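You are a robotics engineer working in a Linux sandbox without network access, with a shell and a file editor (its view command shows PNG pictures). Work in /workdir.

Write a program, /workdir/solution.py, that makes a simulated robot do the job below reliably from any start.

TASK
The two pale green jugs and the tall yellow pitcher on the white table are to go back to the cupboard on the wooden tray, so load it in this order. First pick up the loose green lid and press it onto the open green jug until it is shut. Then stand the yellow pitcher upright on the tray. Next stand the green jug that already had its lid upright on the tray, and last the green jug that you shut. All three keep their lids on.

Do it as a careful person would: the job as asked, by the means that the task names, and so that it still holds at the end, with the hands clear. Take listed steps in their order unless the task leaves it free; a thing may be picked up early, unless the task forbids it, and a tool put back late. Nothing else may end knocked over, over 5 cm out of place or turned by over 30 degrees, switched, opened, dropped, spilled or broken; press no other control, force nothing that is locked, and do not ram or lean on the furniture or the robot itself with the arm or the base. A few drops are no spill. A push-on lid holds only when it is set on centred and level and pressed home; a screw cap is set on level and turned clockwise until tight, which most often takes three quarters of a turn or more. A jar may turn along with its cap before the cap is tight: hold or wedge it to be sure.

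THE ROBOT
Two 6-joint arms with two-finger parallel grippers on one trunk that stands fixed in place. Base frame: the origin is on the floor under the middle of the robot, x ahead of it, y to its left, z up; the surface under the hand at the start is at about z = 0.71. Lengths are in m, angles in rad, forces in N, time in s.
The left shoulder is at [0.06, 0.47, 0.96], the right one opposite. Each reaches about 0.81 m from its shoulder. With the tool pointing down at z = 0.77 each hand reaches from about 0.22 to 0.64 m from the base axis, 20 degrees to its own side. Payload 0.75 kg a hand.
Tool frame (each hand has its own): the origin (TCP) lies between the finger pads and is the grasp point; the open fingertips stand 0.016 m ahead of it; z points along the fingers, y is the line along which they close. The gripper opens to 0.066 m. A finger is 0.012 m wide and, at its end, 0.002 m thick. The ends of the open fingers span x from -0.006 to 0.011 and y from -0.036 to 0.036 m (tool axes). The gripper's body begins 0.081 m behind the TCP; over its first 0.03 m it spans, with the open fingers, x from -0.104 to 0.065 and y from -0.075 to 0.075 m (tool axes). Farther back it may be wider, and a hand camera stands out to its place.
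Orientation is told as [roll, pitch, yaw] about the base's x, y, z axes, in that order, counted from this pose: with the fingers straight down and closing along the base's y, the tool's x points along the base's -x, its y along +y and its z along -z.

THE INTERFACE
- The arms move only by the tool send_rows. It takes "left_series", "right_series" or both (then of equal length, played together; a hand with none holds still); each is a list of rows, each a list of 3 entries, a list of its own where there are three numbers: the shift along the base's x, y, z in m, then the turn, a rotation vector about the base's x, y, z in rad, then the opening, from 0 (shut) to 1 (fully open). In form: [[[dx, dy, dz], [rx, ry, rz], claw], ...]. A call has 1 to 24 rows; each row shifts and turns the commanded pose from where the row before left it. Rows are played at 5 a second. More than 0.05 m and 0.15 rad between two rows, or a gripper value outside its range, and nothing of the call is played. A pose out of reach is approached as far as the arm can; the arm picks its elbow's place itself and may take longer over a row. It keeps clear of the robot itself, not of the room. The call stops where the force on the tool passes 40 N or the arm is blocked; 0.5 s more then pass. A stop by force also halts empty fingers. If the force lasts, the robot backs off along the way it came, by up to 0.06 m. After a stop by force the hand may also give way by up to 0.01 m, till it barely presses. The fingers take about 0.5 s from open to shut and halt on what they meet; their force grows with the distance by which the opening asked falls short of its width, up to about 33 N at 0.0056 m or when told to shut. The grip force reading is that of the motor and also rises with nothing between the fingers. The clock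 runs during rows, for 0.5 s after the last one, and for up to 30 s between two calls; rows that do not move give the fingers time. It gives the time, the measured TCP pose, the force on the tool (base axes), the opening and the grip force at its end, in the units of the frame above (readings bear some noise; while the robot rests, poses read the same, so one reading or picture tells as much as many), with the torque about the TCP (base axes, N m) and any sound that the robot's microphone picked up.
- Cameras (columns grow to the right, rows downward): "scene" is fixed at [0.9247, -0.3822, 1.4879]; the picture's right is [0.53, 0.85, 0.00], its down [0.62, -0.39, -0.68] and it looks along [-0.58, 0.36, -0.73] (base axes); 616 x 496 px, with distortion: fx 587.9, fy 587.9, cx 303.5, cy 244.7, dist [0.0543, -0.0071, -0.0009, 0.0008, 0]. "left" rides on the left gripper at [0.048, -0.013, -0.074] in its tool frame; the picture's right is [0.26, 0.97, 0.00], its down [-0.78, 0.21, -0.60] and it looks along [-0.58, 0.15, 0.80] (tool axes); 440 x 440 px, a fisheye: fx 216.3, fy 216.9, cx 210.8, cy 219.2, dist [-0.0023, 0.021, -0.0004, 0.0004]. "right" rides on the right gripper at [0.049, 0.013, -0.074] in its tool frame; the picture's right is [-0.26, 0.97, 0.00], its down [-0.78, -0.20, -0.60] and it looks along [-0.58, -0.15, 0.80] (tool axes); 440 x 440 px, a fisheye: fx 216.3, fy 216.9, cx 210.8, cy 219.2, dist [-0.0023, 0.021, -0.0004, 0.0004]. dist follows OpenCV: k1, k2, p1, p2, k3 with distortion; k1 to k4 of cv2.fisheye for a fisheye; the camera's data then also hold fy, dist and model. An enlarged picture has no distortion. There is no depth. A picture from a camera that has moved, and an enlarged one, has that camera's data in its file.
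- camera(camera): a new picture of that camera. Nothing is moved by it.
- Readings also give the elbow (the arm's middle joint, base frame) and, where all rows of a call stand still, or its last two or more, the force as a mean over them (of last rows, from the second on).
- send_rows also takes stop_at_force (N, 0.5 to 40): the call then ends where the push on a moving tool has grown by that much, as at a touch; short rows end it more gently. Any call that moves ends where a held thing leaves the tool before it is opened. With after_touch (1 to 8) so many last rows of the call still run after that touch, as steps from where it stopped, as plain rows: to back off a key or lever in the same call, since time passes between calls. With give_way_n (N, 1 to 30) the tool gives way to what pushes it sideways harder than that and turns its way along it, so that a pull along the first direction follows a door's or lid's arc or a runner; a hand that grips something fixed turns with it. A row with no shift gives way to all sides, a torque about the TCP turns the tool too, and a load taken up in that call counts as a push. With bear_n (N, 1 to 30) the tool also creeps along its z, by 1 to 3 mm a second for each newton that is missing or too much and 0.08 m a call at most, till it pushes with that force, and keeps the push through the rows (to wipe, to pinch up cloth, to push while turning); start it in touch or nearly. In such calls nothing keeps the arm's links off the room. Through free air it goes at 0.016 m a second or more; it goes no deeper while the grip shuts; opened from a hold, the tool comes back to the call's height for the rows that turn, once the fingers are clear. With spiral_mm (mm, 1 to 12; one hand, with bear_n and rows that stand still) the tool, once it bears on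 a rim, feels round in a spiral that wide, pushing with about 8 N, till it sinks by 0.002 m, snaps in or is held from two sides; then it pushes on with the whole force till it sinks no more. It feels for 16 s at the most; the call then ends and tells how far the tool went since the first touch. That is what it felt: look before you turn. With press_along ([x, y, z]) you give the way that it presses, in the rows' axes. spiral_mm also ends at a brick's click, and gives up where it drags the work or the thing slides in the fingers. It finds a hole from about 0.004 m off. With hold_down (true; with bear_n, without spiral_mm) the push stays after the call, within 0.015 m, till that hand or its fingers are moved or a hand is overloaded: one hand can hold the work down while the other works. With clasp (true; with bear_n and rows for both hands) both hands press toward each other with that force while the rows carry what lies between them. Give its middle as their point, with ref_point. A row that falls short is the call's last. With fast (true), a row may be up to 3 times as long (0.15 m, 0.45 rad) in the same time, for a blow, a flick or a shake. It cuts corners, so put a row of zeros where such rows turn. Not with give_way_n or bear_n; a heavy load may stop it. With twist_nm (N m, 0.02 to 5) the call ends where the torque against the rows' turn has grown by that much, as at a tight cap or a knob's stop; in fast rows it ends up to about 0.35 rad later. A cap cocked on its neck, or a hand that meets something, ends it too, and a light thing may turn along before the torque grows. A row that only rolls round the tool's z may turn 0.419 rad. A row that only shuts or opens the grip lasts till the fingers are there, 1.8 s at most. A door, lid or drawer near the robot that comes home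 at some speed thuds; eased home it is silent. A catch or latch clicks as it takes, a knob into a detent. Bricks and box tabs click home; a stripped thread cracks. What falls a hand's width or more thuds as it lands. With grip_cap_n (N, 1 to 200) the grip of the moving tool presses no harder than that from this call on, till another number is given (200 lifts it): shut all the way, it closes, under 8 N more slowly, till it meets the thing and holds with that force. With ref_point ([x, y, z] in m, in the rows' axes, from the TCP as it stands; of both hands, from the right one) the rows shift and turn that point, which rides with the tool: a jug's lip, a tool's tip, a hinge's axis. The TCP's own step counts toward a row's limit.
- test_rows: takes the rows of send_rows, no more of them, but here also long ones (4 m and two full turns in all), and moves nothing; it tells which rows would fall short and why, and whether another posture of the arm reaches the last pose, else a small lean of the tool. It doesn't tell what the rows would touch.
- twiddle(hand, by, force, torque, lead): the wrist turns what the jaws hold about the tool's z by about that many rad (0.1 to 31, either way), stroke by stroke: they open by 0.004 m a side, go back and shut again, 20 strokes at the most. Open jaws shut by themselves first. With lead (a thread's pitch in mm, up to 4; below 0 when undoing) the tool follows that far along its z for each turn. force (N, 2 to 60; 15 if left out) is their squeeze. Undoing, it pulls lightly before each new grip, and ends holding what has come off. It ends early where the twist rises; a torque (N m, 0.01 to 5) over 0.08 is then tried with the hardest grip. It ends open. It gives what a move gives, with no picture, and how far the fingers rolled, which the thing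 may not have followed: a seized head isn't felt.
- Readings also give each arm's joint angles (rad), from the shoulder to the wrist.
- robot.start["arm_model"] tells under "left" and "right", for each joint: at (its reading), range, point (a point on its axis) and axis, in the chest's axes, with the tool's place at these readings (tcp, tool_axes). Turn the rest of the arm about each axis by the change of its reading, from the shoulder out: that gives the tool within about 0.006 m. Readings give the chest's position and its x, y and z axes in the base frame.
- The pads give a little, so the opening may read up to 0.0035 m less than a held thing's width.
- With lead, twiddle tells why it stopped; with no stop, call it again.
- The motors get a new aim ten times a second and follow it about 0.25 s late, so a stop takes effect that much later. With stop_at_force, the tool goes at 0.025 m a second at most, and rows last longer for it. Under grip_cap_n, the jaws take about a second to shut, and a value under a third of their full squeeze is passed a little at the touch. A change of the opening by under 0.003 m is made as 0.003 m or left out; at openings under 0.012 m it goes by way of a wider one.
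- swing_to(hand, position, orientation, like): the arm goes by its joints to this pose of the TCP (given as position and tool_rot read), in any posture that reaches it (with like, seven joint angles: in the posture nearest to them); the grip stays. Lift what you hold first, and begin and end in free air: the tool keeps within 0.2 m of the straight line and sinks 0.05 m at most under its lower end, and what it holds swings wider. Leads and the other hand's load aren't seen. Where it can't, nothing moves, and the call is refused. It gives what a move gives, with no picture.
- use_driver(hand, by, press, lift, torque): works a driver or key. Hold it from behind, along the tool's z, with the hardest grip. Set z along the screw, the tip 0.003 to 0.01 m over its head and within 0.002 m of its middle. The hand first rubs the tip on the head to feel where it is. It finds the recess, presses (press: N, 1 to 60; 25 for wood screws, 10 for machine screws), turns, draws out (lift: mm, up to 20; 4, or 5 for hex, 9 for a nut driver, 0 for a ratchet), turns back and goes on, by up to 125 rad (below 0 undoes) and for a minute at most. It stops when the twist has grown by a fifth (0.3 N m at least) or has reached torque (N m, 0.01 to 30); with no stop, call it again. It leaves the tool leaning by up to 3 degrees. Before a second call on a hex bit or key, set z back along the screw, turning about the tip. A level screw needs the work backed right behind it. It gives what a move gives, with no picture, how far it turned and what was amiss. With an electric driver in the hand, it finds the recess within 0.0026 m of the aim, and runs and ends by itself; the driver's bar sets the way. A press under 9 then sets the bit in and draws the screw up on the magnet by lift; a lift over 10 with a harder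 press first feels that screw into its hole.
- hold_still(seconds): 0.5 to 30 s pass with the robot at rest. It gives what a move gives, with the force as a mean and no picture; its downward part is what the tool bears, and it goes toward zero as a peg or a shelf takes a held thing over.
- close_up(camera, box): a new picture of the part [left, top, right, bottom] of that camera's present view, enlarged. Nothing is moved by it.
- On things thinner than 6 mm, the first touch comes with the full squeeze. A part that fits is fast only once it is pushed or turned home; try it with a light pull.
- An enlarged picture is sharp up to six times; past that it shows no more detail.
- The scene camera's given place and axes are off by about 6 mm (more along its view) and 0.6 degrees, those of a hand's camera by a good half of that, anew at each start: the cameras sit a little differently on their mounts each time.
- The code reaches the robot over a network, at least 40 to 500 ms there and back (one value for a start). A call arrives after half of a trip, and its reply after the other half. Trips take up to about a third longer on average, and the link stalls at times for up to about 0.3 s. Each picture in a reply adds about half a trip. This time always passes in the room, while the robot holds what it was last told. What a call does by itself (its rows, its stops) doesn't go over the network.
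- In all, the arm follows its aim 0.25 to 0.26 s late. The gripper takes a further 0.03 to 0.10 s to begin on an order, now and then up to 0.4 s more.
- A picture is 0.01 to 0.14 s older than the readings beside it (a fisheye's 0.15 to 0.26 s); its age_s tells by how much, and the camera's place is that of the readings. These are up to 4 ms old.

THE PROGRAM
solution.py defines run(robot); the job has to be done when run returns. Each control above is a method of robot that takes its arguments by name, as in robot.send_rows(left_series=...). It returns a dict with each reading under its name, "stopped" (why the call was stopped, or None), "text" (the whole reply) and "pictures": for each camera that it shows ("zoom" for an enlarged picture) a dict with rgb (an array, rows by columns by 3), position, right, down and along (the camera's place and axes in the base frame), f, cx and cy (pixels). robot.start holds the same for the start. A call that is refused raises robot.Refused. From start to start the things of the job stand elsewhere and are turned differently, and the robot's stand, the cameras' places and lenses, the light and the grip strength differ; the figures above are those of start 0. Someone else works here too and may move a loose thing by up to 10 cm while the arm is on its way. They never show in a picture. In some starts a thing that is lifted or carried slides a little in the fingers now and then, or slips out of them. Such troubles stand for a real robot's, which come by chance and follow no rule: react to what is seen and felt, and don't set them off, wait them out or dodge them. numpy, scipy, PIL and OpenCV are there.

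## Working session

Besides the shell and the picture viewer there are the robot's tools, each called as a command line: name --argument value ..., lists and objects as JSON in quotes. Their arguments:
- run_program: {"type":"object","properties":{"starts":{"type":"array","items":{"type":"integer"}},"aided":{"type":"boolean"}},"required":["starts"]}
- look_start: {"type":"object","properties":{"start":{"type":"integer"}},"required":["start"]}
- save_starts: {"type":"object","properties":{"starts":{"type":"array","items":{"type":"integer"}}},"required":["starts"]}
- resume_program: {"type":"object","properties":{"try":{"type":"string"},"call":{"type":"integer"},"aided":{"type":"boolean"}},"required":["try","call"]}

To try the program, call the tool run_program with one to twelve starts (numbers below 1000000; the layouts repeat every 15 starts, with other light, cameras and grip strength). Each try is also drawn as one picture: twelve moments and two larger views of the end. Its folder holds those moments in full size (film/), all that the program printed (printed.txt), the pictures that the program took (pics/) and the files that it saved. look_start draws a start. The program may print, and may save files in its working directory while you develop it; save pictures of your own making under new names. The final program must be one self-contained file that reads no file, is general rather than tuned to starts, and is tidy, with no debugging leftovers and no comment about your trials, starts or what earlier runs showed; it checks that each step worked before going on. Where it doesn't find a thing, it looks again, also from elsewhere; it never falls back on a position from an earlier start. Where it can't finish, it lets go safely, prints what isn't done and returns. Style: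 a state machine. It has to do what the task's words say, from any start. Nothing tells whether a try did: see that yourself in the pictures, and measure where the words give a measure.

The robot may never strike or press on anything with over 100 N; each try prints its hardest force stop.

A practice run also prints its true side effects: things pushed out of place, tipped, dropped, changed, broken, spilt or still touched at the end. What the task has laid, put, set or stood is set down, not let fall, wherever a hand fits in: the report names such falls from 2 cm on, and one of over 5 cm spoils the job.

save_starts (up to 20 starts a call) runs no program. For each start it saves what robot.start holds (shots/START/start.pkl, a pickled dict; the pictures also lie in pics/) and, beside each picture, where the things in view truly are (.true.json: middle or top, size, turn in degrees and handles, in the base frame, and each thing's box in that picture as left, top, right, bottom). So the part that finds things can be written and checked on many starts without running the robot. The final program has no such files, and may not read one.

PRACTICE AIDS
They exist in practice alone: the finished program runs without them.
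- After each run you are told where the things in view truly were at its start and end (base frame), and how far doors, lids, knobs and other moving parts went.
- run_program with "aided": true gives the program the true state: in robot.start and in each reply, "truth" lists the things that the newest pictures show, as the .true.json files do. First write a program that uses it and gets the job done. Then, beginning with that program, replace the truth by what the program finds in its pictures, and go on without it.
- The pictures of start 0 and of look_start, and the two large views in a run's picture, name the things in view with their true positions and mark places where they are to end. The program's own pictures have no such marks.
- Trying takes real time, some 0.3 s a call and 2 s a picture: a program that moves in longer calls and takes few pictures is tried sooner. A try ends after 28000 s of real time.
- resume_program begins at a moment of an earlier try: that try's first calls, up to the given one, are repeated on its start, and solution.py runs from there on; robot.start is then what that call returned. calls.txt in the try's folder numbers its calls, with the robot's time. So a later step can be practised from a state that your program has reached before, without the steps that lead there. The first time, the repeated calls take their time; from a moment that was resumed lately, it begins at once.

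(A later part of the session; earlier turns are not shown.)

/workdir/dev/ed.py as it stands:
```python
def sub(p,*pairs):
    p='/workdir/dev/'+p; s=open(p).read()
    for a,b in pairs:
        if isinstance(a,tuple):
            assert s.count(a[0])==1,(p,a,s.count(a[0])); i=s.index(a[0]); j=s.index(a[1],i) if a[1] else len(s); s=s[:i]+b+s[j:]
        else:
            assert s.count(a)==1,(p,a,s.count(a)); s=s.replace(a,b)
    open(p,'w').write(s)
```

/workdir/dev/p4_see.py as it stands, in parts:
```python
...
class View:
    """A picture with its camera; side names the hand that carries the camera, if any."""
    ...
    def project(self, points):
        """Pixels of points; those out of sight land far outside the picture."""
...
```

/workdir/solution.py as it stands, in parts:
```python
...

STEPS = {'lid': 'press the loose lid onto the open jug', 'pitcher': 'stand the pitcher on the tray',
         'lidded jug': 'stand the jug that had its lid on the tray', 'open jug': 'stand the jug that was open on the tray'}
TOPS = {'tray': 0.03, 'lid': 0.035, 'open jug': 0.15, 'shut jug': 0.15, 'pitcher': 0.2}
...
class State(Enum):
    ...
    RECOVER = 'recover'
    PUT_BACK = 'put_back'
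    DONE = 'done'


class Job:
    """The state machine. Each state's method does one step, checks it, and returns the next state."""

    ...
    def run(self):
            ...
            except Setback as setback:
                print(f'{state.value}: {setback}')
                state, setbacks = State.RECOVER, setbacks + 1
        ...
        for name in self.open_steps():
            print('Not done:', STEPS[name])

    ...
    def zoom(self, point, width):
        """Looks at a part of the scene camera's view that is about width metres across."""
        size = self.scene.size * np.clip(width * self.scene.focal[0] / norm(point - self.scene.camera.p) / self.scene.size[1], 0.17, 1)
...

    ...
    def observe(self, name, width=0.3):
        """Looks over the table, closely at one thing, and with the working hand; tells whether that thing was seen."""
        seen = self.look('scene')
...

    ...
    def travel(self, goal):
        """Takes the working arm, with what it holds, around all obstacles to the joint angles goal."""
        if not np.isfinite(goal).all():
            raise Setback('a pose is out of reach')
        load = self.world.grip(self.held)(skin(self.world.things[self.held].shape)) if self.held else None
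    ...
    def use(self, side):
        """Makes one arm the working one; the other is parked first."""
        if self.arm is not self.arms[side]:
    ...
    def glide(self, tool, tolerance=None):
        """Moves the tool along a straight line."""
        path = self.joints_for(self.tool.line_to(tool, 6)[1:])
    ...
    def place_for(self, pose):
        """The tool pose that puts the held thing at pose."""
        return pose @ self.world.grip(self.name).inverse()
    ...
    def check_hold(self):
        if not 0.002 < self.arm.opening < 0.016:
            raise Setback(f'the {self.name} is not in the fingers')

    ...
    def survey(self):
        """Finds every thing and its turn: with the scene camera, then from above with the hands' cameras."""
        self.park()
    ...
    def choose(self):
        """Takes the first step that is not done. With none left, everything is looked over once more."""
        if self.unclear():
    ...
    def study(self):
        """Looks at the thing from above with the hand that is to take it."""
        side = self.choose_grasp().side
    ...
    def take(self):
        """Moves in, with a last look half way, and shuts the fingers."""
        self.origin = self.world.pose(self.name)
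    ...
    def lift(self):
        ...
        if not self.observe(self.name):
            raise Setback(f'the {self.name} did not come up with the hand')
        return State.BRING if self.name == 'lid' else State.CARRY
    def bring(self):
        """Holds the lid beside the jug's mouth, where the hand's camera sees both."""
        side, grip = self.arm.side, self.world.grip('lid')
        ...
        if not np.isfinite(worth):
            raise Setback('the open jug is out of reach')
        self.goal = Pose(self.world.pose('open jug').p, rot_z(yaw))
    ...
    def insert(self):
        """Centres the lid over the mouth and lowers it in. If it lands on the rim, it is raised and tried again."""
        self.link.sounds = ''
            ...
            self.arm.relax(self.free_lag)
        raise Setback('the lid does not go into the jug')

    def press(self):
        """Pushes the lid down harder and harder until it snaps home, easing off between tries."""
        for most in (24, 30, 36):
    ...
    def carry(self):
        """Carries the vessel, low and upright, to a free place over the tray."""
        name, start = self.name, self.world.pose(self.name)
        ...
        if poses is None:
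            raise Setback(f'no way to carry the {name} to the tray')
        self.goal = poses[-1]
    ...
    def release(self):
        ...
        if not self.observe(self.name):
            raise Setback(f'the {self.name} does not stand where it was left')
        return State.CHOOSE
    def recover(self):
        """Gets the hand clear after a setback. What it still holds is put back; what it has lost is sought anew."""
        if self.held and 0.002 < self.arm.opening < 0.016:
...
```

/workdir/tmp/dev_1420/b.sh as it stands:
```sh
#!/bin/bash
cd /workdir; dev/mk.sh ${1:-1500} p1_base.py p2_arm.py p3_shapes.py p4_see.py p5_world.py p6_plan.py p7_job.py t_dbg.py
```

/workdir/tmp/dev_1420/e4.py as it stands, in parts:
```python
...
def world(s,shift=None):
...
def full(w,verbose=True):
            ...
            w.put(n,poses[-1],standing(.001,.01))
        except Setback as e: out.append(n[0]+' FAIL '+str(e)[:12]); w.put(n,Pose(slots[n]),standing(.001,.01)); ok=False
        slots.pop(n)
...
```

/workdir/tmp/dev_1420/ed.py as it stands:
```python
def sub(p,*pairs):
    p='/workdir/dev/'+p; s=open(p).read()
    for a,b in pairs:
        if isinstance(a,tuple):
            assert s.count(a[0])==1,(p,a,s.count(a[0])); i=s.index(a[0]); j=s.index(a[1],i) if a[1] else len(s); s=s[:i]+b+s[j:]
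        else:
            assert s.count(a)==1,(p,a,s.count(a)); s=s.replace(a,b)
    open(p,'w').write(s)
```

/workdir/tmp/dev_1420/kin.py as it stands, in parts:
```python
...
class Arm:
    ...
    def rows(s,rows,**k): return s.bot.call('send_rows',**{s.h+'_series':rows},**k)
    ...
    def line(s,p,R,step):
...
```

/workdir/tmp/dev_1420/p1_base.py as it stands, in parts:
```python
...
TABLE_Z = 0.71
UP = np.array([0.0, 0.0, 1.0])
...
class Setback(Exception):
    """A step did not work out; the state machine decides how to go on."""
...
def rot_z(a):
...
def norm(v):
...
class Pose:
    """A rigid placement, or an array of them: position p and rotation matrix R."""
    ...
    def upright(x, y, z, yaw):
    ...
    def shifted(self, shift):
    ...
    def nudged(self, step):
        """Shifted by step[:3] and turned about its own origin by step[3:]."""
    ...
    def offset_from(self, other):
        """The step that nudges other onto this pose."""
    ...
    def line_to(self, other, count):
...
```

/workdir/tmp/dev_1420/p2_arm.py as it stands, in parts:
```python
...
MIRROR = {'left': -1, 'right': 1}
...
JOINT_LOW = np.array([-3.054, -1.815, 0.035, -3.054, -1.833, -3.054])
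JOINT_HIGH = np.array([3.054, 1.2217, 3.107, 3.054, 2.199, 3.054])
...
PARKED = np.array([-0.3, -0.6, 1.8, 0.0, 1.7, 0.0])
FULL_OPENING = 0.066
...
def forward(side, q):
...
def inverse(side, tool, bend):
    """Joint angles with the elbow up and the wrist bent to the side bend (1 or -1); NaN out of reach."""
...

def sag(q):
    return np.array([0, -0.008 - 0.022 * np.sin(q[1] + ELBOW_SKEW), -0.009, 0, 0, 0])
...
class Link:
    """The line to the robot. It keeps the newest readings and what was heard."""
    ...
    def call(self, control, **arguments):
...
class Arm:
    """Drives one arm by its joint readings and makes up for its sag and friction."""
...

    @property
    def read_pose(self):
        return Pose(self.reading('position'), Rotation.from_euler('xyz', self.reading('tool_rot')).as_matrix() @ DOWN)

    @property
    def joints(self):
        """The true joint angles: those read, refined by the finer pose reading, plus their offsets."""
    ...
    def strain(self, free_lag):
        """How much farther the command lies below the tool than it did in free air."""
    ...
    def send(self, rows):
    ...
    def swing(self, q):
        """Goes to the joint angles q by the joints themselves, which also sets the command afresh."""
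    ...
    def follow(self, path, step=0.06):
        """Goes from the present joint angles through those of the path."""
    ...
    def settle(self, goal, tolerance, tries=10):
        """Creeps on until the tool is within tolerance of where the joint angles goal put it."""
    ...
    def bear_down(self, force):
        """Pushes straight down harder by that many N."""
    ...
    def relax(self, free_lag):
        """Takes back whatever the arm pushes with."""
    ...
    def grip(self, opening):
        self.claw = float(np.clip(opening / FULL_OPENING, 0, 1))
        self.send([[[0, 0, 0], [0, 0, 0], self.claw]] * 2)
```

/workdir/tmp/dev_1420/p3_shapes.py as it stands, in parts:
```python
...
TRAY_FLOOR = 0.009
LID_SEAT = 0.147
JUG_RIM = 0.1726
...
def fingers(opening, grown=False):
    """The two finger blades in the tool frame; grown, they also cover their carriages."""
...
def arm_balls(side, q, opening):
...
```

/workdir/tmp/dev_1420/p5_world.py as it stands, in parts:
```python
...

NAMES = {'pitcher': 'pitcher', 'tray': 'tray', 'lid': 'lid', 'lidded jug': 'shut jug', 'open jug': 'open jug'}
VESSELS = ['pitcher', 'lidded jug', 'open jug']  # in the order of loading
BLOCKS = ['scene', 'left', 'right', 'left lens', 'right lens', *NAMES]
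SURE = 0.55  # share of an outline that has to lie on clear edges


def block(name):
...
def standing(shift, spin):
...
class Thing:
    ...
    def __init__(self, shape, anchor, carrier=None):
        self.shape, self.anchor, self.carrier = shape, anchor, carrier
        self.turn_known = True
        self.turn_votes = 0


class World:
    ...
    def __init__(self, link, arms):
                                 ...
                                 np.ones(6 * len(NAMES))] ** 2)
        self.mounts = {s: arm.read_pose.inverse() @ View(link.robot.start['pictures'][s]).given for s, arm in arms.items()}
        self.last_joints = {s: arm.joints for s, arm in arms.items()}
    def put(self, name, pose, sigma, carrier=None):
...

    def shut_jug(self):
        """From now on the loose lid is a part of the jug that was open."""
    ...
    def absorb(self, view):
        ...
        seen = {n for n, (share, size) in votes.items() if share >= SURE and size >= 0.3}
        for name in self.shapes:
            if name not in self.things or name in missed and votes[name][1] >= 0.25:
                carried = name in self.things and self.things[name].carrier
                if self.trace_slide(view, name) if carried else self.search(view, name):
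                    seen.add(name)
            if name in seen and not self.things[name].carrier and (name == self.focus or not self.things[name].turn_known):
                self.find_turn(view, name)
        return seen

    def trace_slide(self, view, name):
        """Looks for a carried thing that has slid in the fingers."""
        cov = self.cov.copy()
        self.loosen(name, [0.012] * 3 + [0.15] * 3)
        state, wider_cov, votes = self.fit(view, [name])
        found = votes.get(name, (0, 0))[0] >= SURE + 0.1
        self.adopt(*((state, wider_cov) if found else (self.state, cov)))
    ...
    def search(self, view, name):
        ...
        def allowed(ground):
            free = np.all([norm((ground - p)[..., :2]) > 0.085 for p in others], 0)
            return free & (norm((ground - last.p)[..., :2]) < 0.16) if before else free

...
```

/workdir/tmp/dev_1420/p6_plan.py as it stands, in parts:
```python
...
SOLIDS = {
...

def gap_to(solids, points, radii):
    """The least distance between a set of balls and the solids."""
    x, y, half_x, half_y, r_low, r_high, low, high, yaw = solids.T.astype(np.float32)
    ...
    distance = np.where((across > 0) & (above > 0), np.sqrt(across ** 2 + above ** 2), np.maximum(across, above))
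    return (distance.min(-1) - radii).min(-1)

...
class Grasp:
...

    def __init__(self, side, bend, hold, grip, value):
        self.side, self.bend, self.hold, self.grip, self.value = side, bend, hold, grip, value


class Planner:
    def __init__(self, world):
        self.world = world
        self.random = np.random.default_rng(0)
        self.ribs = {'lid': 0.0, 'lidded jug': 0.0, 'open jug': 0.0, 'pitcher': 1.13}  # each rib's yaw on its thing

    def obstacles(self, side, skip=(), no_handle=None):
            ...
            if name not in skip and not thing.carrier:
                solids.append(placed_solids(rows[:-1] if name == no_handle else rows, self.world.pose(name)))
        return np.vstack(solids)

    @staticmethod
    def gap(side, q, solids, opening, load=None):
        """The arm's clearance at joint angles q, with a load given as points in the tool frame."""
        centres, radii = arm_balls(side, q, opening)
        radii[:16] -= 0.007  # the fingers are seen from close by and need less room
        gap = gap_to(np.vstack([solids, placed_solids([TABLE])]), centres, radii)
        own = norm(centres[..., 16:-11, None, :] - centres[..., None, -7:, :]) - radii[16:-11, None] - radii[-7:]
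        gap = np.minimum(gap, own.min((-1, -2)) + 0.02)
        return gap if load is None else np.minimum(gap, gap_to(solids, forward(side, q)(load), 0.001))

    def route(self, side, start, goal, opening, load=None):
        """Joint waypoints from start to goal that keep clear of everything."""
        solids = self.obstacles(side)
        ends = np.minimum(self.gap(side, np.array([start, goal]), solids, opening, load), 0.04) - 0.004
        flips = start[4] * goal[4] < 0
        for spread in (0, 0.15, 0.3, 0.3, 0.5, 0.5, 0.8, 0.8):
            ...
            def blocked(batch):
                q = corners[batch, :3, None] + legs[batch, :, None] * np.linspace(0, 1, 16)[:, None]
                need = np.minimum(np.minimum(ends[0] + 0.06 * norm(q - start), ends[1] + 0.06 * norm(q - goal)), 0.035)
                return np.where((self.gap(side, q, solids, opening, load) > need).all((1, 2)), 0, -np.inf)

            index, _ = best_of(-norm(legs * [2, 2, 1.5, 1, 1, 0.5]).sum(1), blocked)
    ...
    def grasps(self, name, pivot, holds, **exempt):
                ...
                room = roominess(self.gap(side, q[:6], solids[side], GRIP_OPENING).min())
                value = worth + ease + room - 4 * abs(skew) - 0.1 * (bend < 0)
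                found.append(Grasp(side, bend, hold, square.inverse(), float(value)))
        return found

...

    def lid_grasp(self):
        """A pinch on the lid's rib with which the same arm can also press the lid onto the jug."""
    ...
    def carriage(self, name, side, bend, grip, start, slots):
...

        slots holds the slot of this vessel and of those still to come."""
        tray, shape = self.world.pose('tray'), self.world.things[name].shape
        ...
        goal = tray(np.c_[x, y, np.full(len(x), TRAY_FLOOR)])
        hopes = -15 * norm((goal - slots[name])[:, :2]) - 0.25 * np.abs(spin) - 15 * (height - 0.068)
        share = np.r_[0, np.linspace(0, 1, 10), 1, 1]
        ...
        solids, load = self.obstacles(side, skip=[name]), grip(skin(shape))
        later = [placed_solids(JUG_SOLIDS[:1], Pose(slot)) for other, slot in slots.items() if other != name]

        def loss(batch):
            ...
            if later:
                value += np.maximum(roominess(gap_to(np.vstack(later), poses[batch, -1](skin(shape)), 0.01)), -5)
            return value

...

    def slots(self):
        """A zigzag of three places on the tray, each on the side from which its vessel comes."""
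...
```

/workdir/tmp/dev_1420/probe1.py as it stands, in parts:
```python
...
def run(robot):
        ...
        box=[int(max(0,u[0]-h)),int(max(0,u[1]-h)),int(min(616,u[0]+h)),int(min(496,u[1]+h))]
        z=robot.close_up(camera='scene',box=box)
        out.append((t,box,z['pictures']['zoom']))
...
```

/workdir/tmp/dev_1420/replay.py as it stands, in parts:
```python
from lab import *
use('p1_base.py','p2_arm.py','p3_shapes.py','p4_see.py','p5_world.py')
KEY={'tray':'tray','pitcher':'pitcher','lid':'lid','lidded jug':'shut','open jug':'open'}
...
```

```bash
cd /workdir; export OMP_NUM_THREADS=1; cat > tmp/e.py <<'E'
import sys; sys.path.insert(0,'dev')
from ed import sub
sub('p5_world.py',
("SURE = 0.55  # share of an outline that has to lie on clear edges\n","SURE = 0.55  # share of an outline that has to lie on clear edges\nSTRAY = 0.1  # how far a thing that is missed may have been moved\n"),
("""        self.turn_known = True
        self.turn_votes = 0
""","""        self.confirmed = self.turn_known = True
        self.turn_votes = 0
        self.stray = 0.0

    def miss(self, stray=STRAY):
        \"\"\"Notes that the thing is not where it was, but probably within stray of there.\"\"\"
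        self.confirmed, self.stray = False, max(self.stray, stray)
"""),
("    def shut_jug(self):","""    def stand(self, name, sigma):
        \"\"\"Takes a thing to stand upright on the surface under it.\"\"\"
        pose = self.pose(name)
        self.put(name, Pose.upright(*pose.p[:2], self.floor(*pose.p[:2]), pose.yaw), sigma)

    def unclear(self):
        \"\"\"The things whose place or turn is in doubt.\"\"\"
        return [n for n in self.shapes if not (n in self.things and self.things[n].confirmed and self.things[n].turn_known)]

    def shut_jug(self):"""),
(("        for name in self.shapes:\n            if name not in self.things or name in missed","    def trace_slide"),"""        for name in self.shapes:
            thing, (share, size) = self.things.get(name), votes.get(name, (1, 0))
            if name not in seen and (not thing or thing.stray or share < SURE and size >= 0.25):
                if self.trace_slide(view, name) if thing and thing.carrier else self.search(view, name):
                    seen.add(name)
                elif thing and not thing.carrier and share < (0.15 if view.side else 0.4) and size >= 0.5:
                    thing.miss()
            if name in seen:
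                thing = self.things[name]
                thing.confirmed, thing.stray = True, 0.0
                if not thing.carrier and (name == self.focus or not thing.turn_known):
                    self.find_turn(view, name)
        return seen

"""),
("norm((ground - last.p)[..., :2]) < 0.16) if","norm((ground - last.p)[..., :2]) < 0.06 + max(before.stray, STRAY)) if"))
sub('p6_plan.py',
('''def gap_to(solids, points, radii):
    """The least distance between a set of balls and the solids."""''','''def gaps_to(solids, points, radii):
    """The distance of a set of balls from each of the solids."""'''),
("    return (distance.min(-1) - radii).min(-1)","    return (distance - np.reshape(radii, (-1, 1))).min(-2)"),
("""    def __init__(self, side, bend, hold, grip, value):
        self.side, self.bend, self.hold, self.grip, self.value = side, bend, hold, grip, value
""","""    def __init__(self, name, side, bend, hold, grip, value):
        self.name, self.side, self.bend, self.hold, self.grip, self.value = name, side, bend, hold, grip, value
"""),
("""        self.random = np.random.default_rng(0)
""","""        self.random = np.random.default_rng(0)
        self.failed_grasps = set()
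"""),
("""                solids.append(placed_solids(rows[:-1] if name == no_handle else rows, self.world.pose(name)))
""","""                solids.append(placed_solids(rows[:-1] if name == no_handle else rows, self.world.pose(name)))
                if thing.stray:
                    solids.append(solids[-1] + min(thing.stray, STRAY) * np.array([0, 0, 0, 0, 1, 1, 0, 0, 0]))
"""),
(("    @staticmethod\n    def gap(","    def route"),'''    @staticmethod
    def gaps(side, q, solids, opening, load=None):
        """The arm's clearance from each solid, the table and itself; a load is given as points in the tool frame."""
        centres, radii = arm_balls(side, q, opening)
        radii[:16] -= 0.007  # the fingers are seen from close by and need less room
        gaps = gaps_to(solids, centres, radii)
        if load is not None:
            gaps = np.minimum(gaps, gaps_to(solids, forward(side, q)(load), 0.001))
        own = norm(centres[..., 16:-11, None, :] - centres[..., None, -7:, :]) - radii[16:-11, None] - radii[-7:]
        return np.concatenate([gaps, gaps_to(placed_solids([TABLE]), centres, radii), own.min((-1, -2))[..., None] + 0.02], -1)

    def gap(self, *arguments):
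        return self.gaps(*arguments).min(-1)

'''),
("""        ends = np.minimum(self.gap(side, np.array([start, goal]), solids, opening, load), 0.04) - 0.004
""","""        ends = self.gaps(side, np.array([start, goal]), solids, opening, load)
        ends = np.minimum(ends, np.clip(ends.min(1, keepdims=True), 0.012, 0.04)) - 0.004
"""),
("""                need = np.minimum(np.minimum(ends[0] + 0.06 * norm(q - start), ends[1] + 0.06 * norm(q - goal)), 0.035)
                return np.where((self.gap(side, q, solids, opening, load) > need).all((1, 2)), 0, -np.inf)
""","""                need = np.minimum(ends[0] + 0.06 * norm(q - start)[..., None], ends[1] + 0.06 * norm(q - goal)[..., None])
                clear = self.gaps(side, q, solids, opening, load) > np.minimum(need, 0.035)
                return np.where(clear.all((1, 2, 3)), 0, -np.inf)
"""),
("""                value = worth + ease + room - 4 * abs(skew) - 0.1 * (bend < 0)
                found.append(Grasp(side, bend, hold, square.inverse(), float(value)))
""","""                doubt = sum(np.exp(-3 * norm(hold.offset_from(g.hold)) ** 2)
                            for g in self.failed_grasps if (g.name, g.side) == (name, side))
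                value = worth + ease + room - doubt - 4 * abs(skew) - 0.1 * (bend < 0)
                found.append(Grasp(name, side, bend, hold, square.inverse(), float(value)))
"""),
("        slots holds the slot of this vessel and of those still to come.","        slots holds the slot of this vessel and of those still to come, in the tray's frame."),
("norm((goal - slots[name])[:, :2])","norm(goal - tray(slots[name]))"),
("Pose(slot)) for other","Pose(tray(slot))) for other"),
("""                value += np.maximum(roominess(gap_to(np.vstack(later), poses[batch, -1](skin(shape)), 0.01)), -5)
""","""                value += np.maximum(roominess(gaps_to(np.vstack(later), poses[batch, -1](skin(shape)), 0.01).min(-1)), -5)
"""),
(("    def slots(self):",None),'''    def is_free(self, name, side, pose):
        """Whether a vessel at pose stands on the tray and clear of everything."""
        gaps = gaps_to(self.obstacles(side, skip=[name]), pose(skin(self.world.things[name].shape)), 0)
        return self.world.floor(*pose.p[:2]) > TABLE_Z and gaps.min() > 0.002

    def slots(self):
        """A zigzag of three places on the tray, each on the side from which its vessel comes."""
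        now = self.world.pose('tray').inverse()(np.array([self.world.pose(name).p for name in VESSELS]))
        zigzag = np.array([(0.1, -0.04, TRAY_FLOOR), (-0.01, 0.06, TRAY_FLOOR), (-0.12, -0.06, TRAY_FLOOR)])
        options = [zigzag * [sx, sy, 1] for sx in (1, -1) for sy in (1, -1)]
        return dict(zip(VESSELS, min(options, key=lambda places: np.sum((places - now) ** 2))))
'''))
E
python3 tmp/e.py; cat > dev/p7_job.py <<'E'

# ---------------------------------------------------------------- the job

STEPS = {'lid': 'press the loose lid onto the open jug', 'pitcher': 'stand the pitcher on the tray',
         'lidded jug': 'stand the jug that had its lid on the tray', 'open jug': 'stand the jug that was open on the tray'}
TOPS = {'tray': 0.03, 'lid': 0.035, 'open jug': 0.15, 'shut jug': 0.15, 'pitcher': 0.2}
SWEEP = np.array([(0.45, -0.3, 0.9), (0.45, 0.25, 0.9), (0.6, -0.25, 0.9), (0.6, 0.25, 0.9), (0.45, 0, 0.9), (0.3, -0.2, 0.9)])
PATIENCE, SETBACK_COST, RESERVE = 300, 20, 120  # in states run; the reserve is for letting go and leaving


class State(Enum):
    START = 'start'
    SURVEY = 'survey'
    CHOOSE = 'choose'
    STUDY = 'study'
    REACH = 'reach'
    TAKE = 'take'
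    LIFT = 'lift'
    BRING = 'bring'
    INSERT = 'insert'
    PRESS = 'press'
    CARRY = 'carry'
    LOWER = 'lower'
    RELEASE = 'release'
    RECOVER = 'recover'
    PUT_BACK = 'put_back'
    LEAVE = 'leave'
    DONE = 'done'


class Job:
    """The state machine. Each state's method does one step, checks it, and returns the next state."""

    def __init__(self, robot):
        self.link = Link(robot)
        self.arms = {side: Arm(self.link, side) for side in MIRROR}
        self.world = World(self.link, self.arms)
        self.plan = Planner(self.world)
        self.scene = View(robot.start['pictures']['scene'])
        self.arm = self.name = self.grasp = self.origin = self.goal = self.free_lag = self.slots = None
        self.set_down = set()
        self.fumbles = 0  # tries to get rid of the held thing
        self.checked = False

    def run(self):
        state, patience = State.START, PATIENCE
        while state is not State.DONE and patience > -RESERVE:
            if patience < 0 and state in (State.SURVEY, State.CHOOSE, State.REACH, State.BRING, State.CARRY):
                state = State.PUT_BACK if self.held else State.LEAVE
            patience -= 1
            try:
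                state = getattr(self, state.value)()
            except Setback as setback:
                print(f'{state.value}: {setback}')
                patience -= SETBACK_COST
                state = state if state is State.START else State.RECOVER
        for name in self.open_steps():
            print('Not done:', STEPS[name])

    # ---- looking

    def look(self, camera):
        picture = self.link.call('camera', camera=camera)['pictures'][camera]
        return self.world.absorb(View(picture, camera if camera in MIRROR else None))

    def zoom(self, point, width):
        """Looks at a part of the scene camera's view that is about width metres across."""
        pixels = width * self.scene.focal[0] / norm(point - self.scene.camera.p)
        size = self.scene.size * np.clip(pixels / self.scene.size[1], 0.17, 1)
        corner = np.clip(self.scene.project(point) - size / 2, 0, self.scene.size - size)
        box = [int(v) for v in (*corner, *(corner + size))]
        return self.world.absorb(View(self.link.call('close_up', camera='scene', box=box)['pictures']['zoom']))

    def top(self, name):
        return self.world.pose(name)(TOPS[self.world.things[name].shape] * UP)

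    def observe(self, name, width=0.3):
        """Looks over the table, closely at one thing, and with the working hand; tells whether that thing was seen."""
        seen = self.look('scene')
        seen |= self.zoom(self.top(name), width + 2 * self.world.things[name].stray) | self.look(self.arm.side)
        return name in seen and self.world.things[name].confirmed

    def undisturbed(self, name, tolerance, width=0.3):
        """Observes a thing; tells whether it stands within tolerance of where it did, and the others within twice that."""
        before = {n: self.world.pose(n) for n in self.world.things if n != self.held}
        if not self.observe(name, width):
            raise Setback(f'the {name} is not where it was')
        changes = {n: self.world.pose(n).offset_from(pose) * [1, 1, 1, 0, 0, 0.08] for n, pose in before.items()}
        return all(np.abs(change).max() < tolerance * (1 if n == name else 2) for n, change in changes.items())

    def on_tray(self, name):
        if name not in self.set_down or not self.world.things[name].confirmed:
            return False
        return np.all(np.abs(self.world.pose('tray').inverse()(self.world.pose(name).p)[:2]) < [0.155, 0.1])

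    def open_steps(self):
        return [name for name in STEPS if name in self.world.shapes and (name == 'lid' or not self.on_tray(name))]

    def open_slots(self):
        self.slots = self.slots or self.plan.slots()
        return {name: slot for name, slot in self.slots.items() if not self.on_tray(name)}

    # ---- moving

    @property
    def tool(self):
        return self.world.tool(self.arm.side)

    @property
    def held(self):
        return next((name for name, thing in self.world.things.items() if thing.carrier), None)

    @property
    def gripping(self):
        return 0.002 < self.arm.opening < 0.016

    def check_hold(self):
        if not self.gripping:
            raise Setback(f'the {self.name} is not in the fingers')

    def travel(self, goal):
        """Takes the working arm, with what it holds, around all obstacles to the joint angles goal."""
        if not within_limits(goal):
            raise Setback('a pose is out of reach')
        load = self.world.grip(self.held)(skin(self.world.things[self.held].shape)) if self.held else None
        path = self.plan.route(self.arm.side, self.arm.joints, goal, self.arm.opening, load)
        step = 0.07 if self.held else 0.12
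        if path[0, 4] * path[1, 4] < 0:  # rows do not take the wrist through straight
            self.arm.follow(path[0], step)
            self.arm.swing(path[1])
            path = path[2:]
        self.arm.follow(path, step)

    def park(self):
        if self.arm:
            self.arm.grip(FULL_OPENING)
            self.travel(PARKED)
            self.arm = None

    def use(self, side):
        """Makes one arm the working one; the other is parked first."""
        if self.arm is not self.arms[side]:
            self.park()
            self.arm = self.arms[side]
        self.arm.grip(FULL_OPENING)

    def view_from_above(self, point, side, variety=0.0):
        goal = self.plan.viewpoint(side, point, variety)
        if goal is not None:
            self.use(side)
            self.travel(goal)
            self.look(side)

    def joints_for(self, tools):
        q = inverse(self.arm.side, tools, self.arm.bend)
        if not within_limits(q).all():
            raise Setback('a pose is out of reach')
        return q

    def glide(self, tool, tolerance=None):
        """Moves the tool along a straight line."""
        path = self.joints_for(self.tool.line_to(tool, 6)[1:])
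        self.arm.follow(path, 0.035)
        if tolerance:
            self.arm.settle(path[-1], tolerance)

    def back_off(self):
        """Opens the fingers and draws the hand straight back, as far as reach and room allow."""
        side, solids = self.arm.side, self.plan.obstacles(self.arm.side, skip=[self.name])
        self.arm.grip(max(GRIP_OPENING, self.arm.opening + 0.01 * (self.arm.claw == 0)))
        path = inverse(side, backed_off(self.tool, np.linspace(0, APPROACH, 6)), self.arm.bend)
        gaps = self.plan.gap(side, np.nan_to_num(path), solids, GRIP_OPENING)
        path = path[1:][np.cumprod(within_limits(path) & (gaps > min(gaps[0], 0.005) - 0.005))[1:] > 0]
        if len(path):
            self.arm.follow(path, 0.035)

    def place_for(self, pose):
        """The tool pose that puts the held thing at pose."""
        return pose @ self.world.grip(self.name).inverse()

    def lid_at(self, height, aside=(0, 0)):
        """The tool pose that holds the lid at a height over the open jug's foot."""
        return self.place_for(Pose(self.world.pose('open jug').p + [*aside, height], self.goal.R))

    def descend(self, touch, depth, most_strain):
        """Lowers the tool in small steps to where its load may touch and on by depth, until it no longer follows.

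        Returns how far below the touch it got."""
        first_lag = free_lag = self.arm.lag
        for _ in range(50):
            height = self.tool.p[2] - touch.p[2]
            if height > 0.003:
                free_lag = self.arm.lag
            if height + depth < 0.001 or self.arm.strain(free_lag) > most_strain or self.arm.strain(first_lag) > 0.035:
                break
            self.arm.settle(self.joints_for(touch.shifted(max(height - 0.003, -depth) * UP)), 0.0005, 1)
        return touch.p[2] - self.tool.p[2]

    def choose_grasp(self):
        return self.plan.lid_grasp() if self.name == 'lid' else self.plan.vessel_grasp(self.name, self.open_slots())

    # ---- states

    def start(self):
        """Raises both arms and turns them out of the scene camera's view."""
        for arm in self.arms.values():
            arm.follow([np.r_[arm.joints[0], PARKED[1:]], PARKED], 0.14)
            arm.swing(PARKED)
        return State.SURVEY

    def survey(self):
        """Finds every thing and its turn: with the scene camera, then from above with the hands' cameras."""
        self.park()
        things = self.world.things
        for thing in things.values():
            thing.confirmed = False
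        self.look('scene')
        for name in list(things):
            self.zoom(self.top(name), 0.55 if name == 'tray' else 0.3)
        for attempt in range(14):
            if not self.world.unclear():
                return State.CHOOSE
            name = self.world.unclear()[0]
            near = name in things and things[name].stray < 0.3
            point = self.top(name) if near else SWEEP[attempt % len(SWEEP)]
            self.zoom(point, 0.3 + things[name].stray if near else 0.45)
            if name in self.world.unclear():
                self.view_from_above(point, 'left' if point[1] > 0.2 * (-1) ** attempt else 'right', 0.1 * attempt)
            if name in things and not things[name].confirmed:
                things[name].miss(things[name].stray + 0.05)
        raise Setback(f'could not make out the {" and the ".join(self.world.unclear())}')

    def choose(self):
        """Takes the first step that is not done. With none left, everything is looked over once more."""
        self.grasp = None
        if self.world.unclear():
            return State.SURVEY
        if self.open_steps():
            self.name = self.world.focus = self.open_steps()[0]
            self.checked = False
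            return State.STUDY
        if self.checked:
            return State.LEAVE
        self.checked = True
        return State.SURVEY

    def study(self):
        """Looks at the thing from above with the hand that is to take it."""
        side = self.choose_grasp().side
        for name in ['open jug', 'lid'] if self.name == 'lid' else [self.name]:
            self.view_from_above(self.top(name), side)
        return State.REACH

    def reach(self):
        """Brings the hand in front of the thing, checking on the way and there that nothing was moved."""
        if self.world.unclear():
            return State.SURVEY
        grasp = self.grasp = self.choose_grasp()
        self.use(grasp.side)
        for q in self.plan.stations(grasp):
            self.travel(q)
            if not self.undisturbed(self.name, 0.015) or self.world.unclear():
                return State.REACH
        return State.TAKE

    def take(self):
        """Moves in, with a last look half way, and shuts the fingers."""
        hold = self.world.pose(self.name) @ self.grasp.hold
        self.arm.grip(GRIP_OPENING)
        self.glide(backed_off(hold, APPROACH))
        self.glide(backed_off(hold, 0.04), 0.002)
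        if not self.undisturbed(self.name, 0.012) or self.name in self.world.unclear():
            raise Setback('something was moved')
        hold = self.world.pose(self.name) @ self.grasp.hold
        self.glide(backed_off(hold, 0.02))
        self.glide(hold, 0.002)
        self.free_lag = self.arm.lag
        self.arm.grip(0)
        self.check_hold()
        self.origin, self.fumbles, self.link.sounds = hold @ self.grasp.grip, 0, ''
        self.world.put(self.name, self.grasp.grip, np.array([0.004, 0.002, 0.004, 0.05, 0.08, 0.05]), self.arm.side)
        self.set_down.discard(self.name)
        return State.LIFT

    def lift(self):
        """Raises the thing a little and checks that it came along."""
        self.glide(self.tool.shifted((0.06 if self.name == 'lid' else 0.035) * UP))
        self.check_hold()
        if not self.observe(self.name):
            raise Setback(f'the {self.name} did not come up with the hand')
        return State.BRING if self.name == 'lid' else State.CARRY

    def bring(self):
        """Holds the lid beside the jug's mouth, where the hand's camera sees both."""
        side, grip = self.arm.side, self.world.grip('lid')
        yaw, bend, worth = self.plan.lid_turn(side, grip)
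        if not np.isfinite(worth):
            raise Setback('the open jug is out of reach')
        self.goal = Pose(self.world.pose('open jug').p, rot_z(yaw))
        over = self.lid_at(0.22)
        q = inverse(side, over.shifted(0.07 * np.outer([1, -1], over.R[:, 1])), bend)
        room = self.plan.gap(side, np.nan_to_num(q), self.plan.obstacles(side), 0.01, grip(skin('lid')))
        self.travel(q[np.argmax(np.minimum(room, 0.04) * 20 + comfort(q[:, None]))])
        self.check_hold()
        return State.INSERT if self.undisturbed('open jug', 0.015) else State.BRING

    def insert(self):
        """Centres the lid over the mouth and lowers it in. If it lands on the rim, it is raised and tried again."""
        self.glide(self.lid_at(0.21))
        for aside in 0.0015 * np.array([(0, 0), (0, 0), (1, 0), (-1, 0), (0, 1), (0, -1)]):
            for _ in range(3):
                self.glide(self.lid_at(JUG_RIM + 0.012, aside), 0.001)
                if not self.undisturbed('open jug', 0.015, 0.2):
                    self.glide(self.tool.shifted(0.035 * UP))
                    return State.BRING
                if norm((self.tool.p - self.lid_at(0, aside).p)[:2]) < 0.0012:
                    break
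            self.check_hold()
            self.free_lag = self.arm.lag
            if self.descend(self.lid_at(JUG_RIM, aside), JUG_RIM - LID_SEAT, 0.012) > 0.014:
                return State.PRESS
            self.arm.relax(self.free_lag)
        raise Setback('the lid does not go into the jug')

    def press(self):
        """Pushes the lid down harder and harder until it snaps home, easing off between tries."""
        for most in (24, 30, 36):
            for _ in range(most // 2):
                if 'snap' not in self.link.sounds:
                    self.arm.bear_down(2)
            self.arm.relax(self.free_lag)
            seated = abs(self.tool.p[2] - self.lid_at(LID_SEAT).p[2]) < 0.005
            if 'snap' in self.link.sounds or most == 36 and seated:
                self.plan.ribs['open jug'] = self.world.pose('lid').yaw - self.world.pose('open jug').yaw
                self.world.shut_jug()
                self.name = 'open jug'
                return State.RELEASE
            self.glide(self.lid_at(LID_SEAT + 0.003))
        raise Setback('the lid does not go home')

    def carry(self):
        """Carries the vessel, low and upright, to a free place over the tray."""
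        name, start = self.name, self.world.pose(self.name)
        poses, _ = self.plan.carriage(name, self.arm.side, self.arm.bend, self.world.grip(name),
                                      Pose(start.p, rot_z(start.yaw)), self.open_slots())
        if poses is None:
            raise Setback(f'no way to carry the {name} to the tray')
        self.goal = poses[-1]
        self.glide(self.place_for(poses[1]), 0.004)
        self.arm.follow(self.joints_for(self.place_for(poses[2:-2])), 0.05)
        self.check_hold()
        return State.LOWER

    def lower(self):
        """Checks that the place is still free, and sets the thing down until the surface takes its weight."""
        for height in (0.035, 0.02):
            self.observe(self.name)
            if not self.fumbles and not self.plan.is_free(self.name, self.arm.side, self.goal):
                return State.CARRY
            self.glide(self.place_for(self.goal.shifted(height * UP)))
        self.check_hold()
        depth = self.descend(self.place_for(self.goal), 0.02, 0.006)
        self.arm.relax(self.free_lag)
        if depth < -0.012 and not self.fumbles:
            raise Setback(f'the {self.name} has met something above the tray')
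        self.set_down.add(self.name)
        return State.RELEASE

    def release(self):
        """Lets go, backs away, and checks that the thing stands where it was left."""
        if self.held:
            self.world.stand(self.name, standing(0.004, 0.05))
        self.back_off()
        if not self.observe(self.name):
            raise Setback(f'the {self.name} does not stand where it was left')
        return State.CHOOSE

    def recover(self):
        """Gets the hand clear after a setback. What it still holds is put back; what it has lost is sought anew."""
        if self.grasp:
            self.plan.failed_grasps.add(self.grasp)
        if self.held and self.gripping:
            return State.PRESS if self.held == 'lid' and 'snap' in self.link.sounds else State.PUT_BACK
        if self.held:
            self.world.stand(self.name, standing(0.01, 0.1))
            self.world.things[self.name].miss()
            self.world.things[self.name].turn_known = False
        if self.arm and self.arm.claw < 1:
            self.back_off()
            self.observe(self.name)
        return State.SURVEY

    def put_back(self):
        """Takes the held thing back to where it was picked up or, failing that, straight down."""
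        self.fumbles += 1
        pose = self.world.pose(self.name)
        if self.fumbles > 3:
            return State.RELEASE
        if self.fumbles == 3:
            self.goal = Pose.upright(*pose.p[:2], self.world.floor(*pose.p[:2]), pose.yaw)
            return State.LOWER
        self.goal = self.origin
        if norm((pose.p - self.goal.p)[:2]) > 0.02:
            height = max(pose.p[2] + 0.04, TABLE_Z + 0.08) if self.name == 'lid' else TABLE_Z + 0.08
            self.glide(self.tool.shifted((height - pose.p[2]) * UP))
            over = self.place_for(self.goal.shifted((TABLE_Z + 0.08 - self.goal.p[2]) * UP))
            if self.name == 'lid':
                self.travel(inverse(self.arm.side, over, self.grasp.bend))
            else:
                self.glide(over)
        return State.LOWER

    def leave(self):
        self.park()
        return State.DONE


def run(robot):
    Job(robot).run()
E
cat > tmp/e.py <<'E'
import sys; sys.path.insert(0,'dev')
from ed import sub
sub('p2_arm.py',
("def sag(q):","""def within_limits(q):
    return np.all((q > JOINT_LOW) & (q < JOINT_HIGH), axis=-1)


def sag(q):"""),
("""    @property
    def opening(self):""","""    @property
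    def bend(self):
        return np.sign(self.joints[4])

    @property
    def opening(self):"""),
("""        self.claw = float(np.clip(opening / FULL_OPENING, 0, 1))
        self.send([[[0, 0, 0], [0, 0, 0], self.claw]] * 2)""","""        claw = float(np.clip(opening / FULL_OPENING, 0, 1))
        if claw != self.claw:
            self.claw = claw
            self.send([[[0, 0, 0], [0, 0, 0], claw]] * 2)"""))
sub('p6_plan.py',
("    def lid_grasp(self):",'''    def stations(self, grasp):
        """Joint angles from which to look on the way to a grasp: well away if there is room, then just in front."""
        front = backed_off(self.world.pose(grasp.name) @ grasp.hold, APPROACH)
        away = backed_off(front, np.array([0.07, 0.07, 0.04, 0.0])).shifted(np.outer([0.03, 0.08, 0.08, 0.1], UP))
        q = inverse(grasp.side, away, grasp.bend)
        room = self.gap(grasp.side, np.nan_to_num(q), self.obstacles(grasp.side), FULL_OPENING)
        return [*q[(comfort(q[:, None]) > 0) & (room > 0.025)][:1], inverse(grasp.side, front, grasp.bend)]

    def lid_grasp(self):'''))
E
python3 tmp/e.py; grep -n "gap_to\|self.seen" dev/p[2-7]*.py; cat dev/replay.py | head -30; cat dev/lab.py
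```

```text
from lab import *
use('p1_base.py','p2_arm.py','p3_shapes.py','p4_see.py','p5_world.py')
KEY={'tray':'tray','pitcher':'pitcher','lid':'lid','lidded jug':'shut','open jug':'open'}
class FakeRobot:
    def __init__(s,start): s.start=start
def make(start):
    link=Link(FakeRobot(start)); arms={s:Arm(link,s) for s in MIRROR}; return World(link,arms)
def errs(w,T):
    o=[]
    for n in NAMES:
        if n not in w.things: o.append('%-16s'%'   --'); continue
        if KEY[n] not in T: o.append('%-16s'%'   ??'); continue
        p=w.pose(n); t=T[KEY[n]]; d=(p.p[:2]-t[:2])*1000; a=np.degrees(wrap(p.yaw-t[2],np.pi if n in('lid','tray') else 2*np.pi))
        o.append('%5.1f%6.1f%5s'%(d[0],d[1],'%.0f'%a if w.things[n].turn_known else '?'))
    return ' |'.join(o)
def show(w,v,gain=1.6,scale=1):
    sc=w.stage(v,w.state); im=cv2.resize(np.clip(v.rgb*gain,0,255).astype(np.uint8),None,fx=scale,fy=scale,interpolation=cv2.INTER_CUBIC)
    for o in outlines(v,sc,list(sc)):
        for p in v.project(sc[o.name][1](o.points)):
            cv2.circle(im,tuple(np.round(((p+.5)*scale-.5)*16).astype(int)),12,(255,0,0) if o.part.cue!='tint' else (0,0,255),-1,cv2.LINE_AA,4)
    return im
def DEBUG(*a): pass
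def DEBUG2(*a): pass
import sys,pickle,glob,time
sys.path.insert(0,'/workdir/dev')
import data
from mont import mont
def use(*files):
    g=sys._getframe(1).f_globals
    for f in files: exec(compile(open('/workdir/dev/'+f).read(),f,'exec'),g)
    for k,v in g.items(): globals().setdefault(k,v)
    np.set_printoptions(suppress=True,linewidth=200,precision=4)
def truth_poses(things):
    return {k:Pose.upright(v[0],v[1],0.719 if k=='lid' else 0.71,v[2]) for k,v in data.poses(things).items()}
def read_pose(o,h): return Pose(o[h+'_position'],Rotation.from_euler('xyz',o[h+'_tool_rot']).as_matrix()@DOWN)
def draw(view,shapes,poses,scale=1,gain=1.5,match=False):
    im=cv2.resize(np.clip(view.rgb*gain,0,255).astype(np.uint8),None,fx=scale,fy=scale,interpolation=cv2.INTER_CUBIC)
    for o in outlines(view,shapes,poses):
        for p in view.project(poses[o.name](o.points)):
            cv2.circle(im,tuple(np.round(((p+.5)*scale-.5)*16).astype(int)),12,(255,0,0) if o.cue!='tint' else (0,0,255),-1,cv2.LINE_AA,4)
    return im
```

```bash
cd /workdir; export OMP_NUM_THREADS=1; cat > tmp/e.py <<'E'
import sys; sys.path.insert(0,'dev')
from ed import sub
sub('p7_job.py',
(("    def back_off(self):","    def place_for"),'''    def back_off(self):
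        """Opens the fingers and draws the hand straight back: off the thing, and on as far as reach and room allow."""
        side, distances = self.arm.side, np.linspace(0, APPROACH, 6)
        self.arm.grip(max(GRIP_OPENING, self.arm.opening + 0.01))
        path = inverse(side, backed_off(self.tool, distances), self.arm.bend)
        gaps = self.plan.gaps(side, np.nan_to_num(path), self.plan.obstacles(side), GRIP_OPENING)
        fit = within_limits(path) & ((gaps > np.minimum(gaps[0], 0) - 0.01).all(1) | (distances < 0.04))
        path = path[1:][np.cumprod(fit[1:]) > 0]
        if len(path):
            self.arm.follow(path, 0.035)

'''),
("if not self.on_tray(name)}","if name == self.name or not self.on_tray(name)}"),
("max(pose.p[2] + 0.04,","max(pose.p[2] + 0.05,"))
E
python3 tmp/e.py
cat > dev/e6.py <<'E'
# planning with one thing moved by up to 10 cm and turned
from e4 import *
import e4
part=int(sys.argv[1]); rng=np.random.default_rng(10+part); t0=time.time(); n=0
def pts(w,name):
    if name=='tray': return w.pose('tray')(np.array([(x,y,0.02) for x in np.linspace(-.2,.2,21) for y in(-.14,.14)]+[(x,y,0.02) for y in np.linspace(-.14,.14,15) for x in(-.2,.2)]))
    return w.pose(name)(skin(w.things[name].shape))
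while time.time()-t0<float(sys.argv[2]):
    s=rng.integers(15); w=world(s); name=['lid','pitcher','lidded jug','open jug','tray'][rng.choice(5,p=[.2,.25,.25,.25,.05])]
    a=rng.random()*7; r=rng.uniform(.03,.1); dy=rng.uniform(-.5,.5)*(name!='tray'); p=w.pose(name); step=np.array([r*np.cos(a),r*np.sin(a),0,0,0,dy])
    w.put(name,p.nudged(step),standing(.001,.01))
    if name=='tray': w.put('lid',w.pose('lid').nudged(step),standing(.001,.01))
    sol=np.vstack([placed_solids(SOLIDS[t.shape],w.pose(k)) for k,t in w.things.items() if k!=name]+[placed_solids([BOARD])])
    if gaps_to(sol,pts(w,name),0).min()<0.008 or (name!='lid' and name!='tray' and w.floor(*w.pose(name).p[:2])>TABLE_Z): continue
    ok,txt=full(w); n+=1
    print('ok ' if ok else 'BAD',s,name,np.round(step[[0,1,5]],3),txt,flush=True)
E
cat > tmp/a.py <<'E'
from e4 import *
for s in range(15):
    w=world(s); P=Planner(w); o=[len(P.stations(P.lid_grasp()))]; w.things.pop('lid'); w.things['open jug'].shape='shut jug'; slots=P.slots()
    for n in list(slots):
        g=P.vessel_grasp(n,slots); poses,v=P.carriage(n,g.side,g.bend,g.grip,w.pose(n)@g.hold@g.grip,slots); st=P.stations(g)
        q=P.viewpoint(g.side,w.pose(n).p+[0,0,.17])
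        for x in st: r=P.route(g.side,q,x,FULL_OPENING); q=x
        o.append((len(st),np.round(forward(g.side,st[0]).p-forward(g.side,st[-1]).p,2).tolist(),round(float(np.abs(st[0]-st[-1]).max()),2),bool(P.is_free(n,g.side,poses[-1])))); w.put(n,poses[-1],standing(.001,.01)); slots.pop(n)
    print(s,o,flush=True)
E
sed -i "s/w.put(n,Pose(slots\[n\])/w.put(n,Pose(w.pose('tray')(slots[n]))/" dev/e4.py
(PYTHONPATH=dev timeout 500 python3 tmp/a.py & PYTHONPATH=dev timeout 500 python3 dev/e6.py 0 400 > tmp/e6.txt; wait); grep -c ^ok tmp/e6.txt; grep ^BAD tmp/e6.txt
```

```text
0Traceback (most recent call last):
  File "/workdir/tmp/a.py", line 1, in <module>
    from e4 import *
  File "/workdir/dev/e4.py", line 1, in <module>
    from replay import *
  File "/workdir/dev/replay.py", line 2, in <module>
    use('p1_base.py','p2_arm.py','p3_shapes.py','p4_see.py','p5_world.py')
    ~~~^^^^^^^^^^^^^^^^^^^^^^^^^^^^^^^^^^^^^^^^^^^^^^^^^^^^^^^^^^^^^^^^^^^
  File "/workdir/dev/lab.py", line 7, in use
    for f in files: exec(compile(open('/workdir/dev/'+f).read(),f,'exec'),g)
                    ~~~~^^^^^^^^^^^^^^^^^^^^^^^^^^^^^^^^^^^^^^^^^^^^^^^^^^^^
  File "p1_base.py", line 4, in <module>
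    class FakeRobot:
    ^^^^^^^^^^
ModuleNotFoundError: No module named 'cv2'
Traceback (most recent call last):
  File "/workdir/dev/e6.py", line 2, in <module>
    from e4 import *
  File "/workdir/dev/e4.py", line 1, in <module>
    from replay import *
  File "/workdir/dev/replay.py", line 2, in <module>
    use('p1_base.py','p2_arm.py','p3_shapes.py','p4_see.py','p5_world.py')
    ~~~^^^^^^^^^^^^^^^^^^^^^^^^^^^^^^^^^^^^^^^^^^^^^^^^^^^^^^^^^^^^^^^^^^^
  File "/workdir/dev/lab.py", line 7, in use
    for f in files: exec(compile(open('/workdir/dev/'+f).read(),f,'exec'),g)
                    ~~~~^^^^^^^^^^^^^^^^^^^^^^^^^^^^^^^^^^^^^^^^^^^^^^^^^^^^
  File "p1_base.py", line 4, in <module>
    class FakeRobot:
    ^^^^^^^^^^
ModuleNotFoundError: No module named 'cv2'
```

```bash
cd /workdir; export OMP_NUM_THREADS=1 PYTHONPATH=$PYTHONPATH:/workdir/dev; (timeout 500 python3 tmp/a.py & timeout 500 python3 dev/e6.py 0 400 > tmp/e6.txt; wait); grep -c ^ok tmp/e6.txt; grep ^BAD tmp/e6.txt
```

```text
0 [2, (2, [-0.0, -0.07, 0.05], 0.16, True), (1, [0.0, 0.0, 0.0], 0.0, True), (2, [-0.0, -0.07, 0.04], 0.27, True)]
1 [2, (2, [-0.0, -0.07, 0.05], 0.18, True), (2, [-0.05, 0.05, 0.04], 0.26, True), (2, [-0.0, -0.07, 0.04], 0.18, True)]
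2 [2, (2, [-0.03, -0.03, 0.09], 0.56, True), (2, [-0.06, 0.04, 0.04], 0.29, True), (2, [0.04, 0.05, 0.05], 0.13, True)]
3 [2, (2, [-0.0, -0.07, 0.05], 0.16, True), (2, [0.02, 0.07, 0.04], 0.18, True), (2, [-0.0, -0.07, 0.04], 0.21, True)]
4 [2, (2, [-0.0, -0.07, 0.05], 0.17, True), (2, [-0.03, 0.06, 0.1], 0.67, True), (2, [0.0, -0.07, 0.04], 0.18, True)]
5 [2, (2, [-0.0, -0.07, 0.05], 0.2, True), (2, [-0.06, 0.04, 0.04], 0.27, True), (2, [0.0, -0.07, 0.04], 0.18, True)]
6 [2, (2, [-0.0, -0.07, 0.05], 0.16, True), (2, [-0.03, 0.06, 0.04], 0.32, True), (2, [-0.0, -0.07, 0.04], 0.27, True)]
7 [2, (2, [-0.0, -0.0, 0.1], 0.56, True), (2, [-0.04, 0.05, 0.04], 0.15, True), (2, [0.04, 0.05, 0.05], 0.15, True)]
8 [2, (2, [-0.0, -0.07, 0.05], 0.17, True), (2, [0.0, 0.0, 0.1], 0.65, True), (2, [0.0, -0.07, 0.04], 0.18, True)]
9 [2, (2, [-0.0, -0.07, 0.05], 0.2, True), (2, [0.03, 0.06, 0.05], 0.18, True), (2, [0.0, -0.07, 0.04], 0.18, True)]
10 [2, (2, [-0.0, -0.07, 0.05], 0.17, True), (1, [0.0, 0.0, 0.0], 0.0, True), (2, [-0.0, -0.07, 0.04], 0.19, True)]
11 [2, (2, [0.0, 0.0, 0.1], 0.59, True), (2, [-0.05, -0.02, 0.08], 0.18, True), (2, [0.04, 0.05, 0.05], 0.15, True)]
12 [2, (2, [-0.0, -0.07, 0.05], 0.17, True), (2, [-0.06, -0.02, 0.05], 0.2, True), (2, [-0.0, -0.07, 0.04], 0.18, True)]
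13 [2, (2, [-0.0, -0.07, 0.05], 0.17, True), (2, [0.03, 0.06, 0.05], 0.21, True), (2, [0.0, -0.07, 0.04], 0.19, True)]
14 [2, (2, [-0.0, -0.07, 0.05], 0.17, True), (2, [0.03, 0.03, 0.09], 0.22, True), (2, [0.0, -0.07, 0.04], 0.25, True)]
63
```

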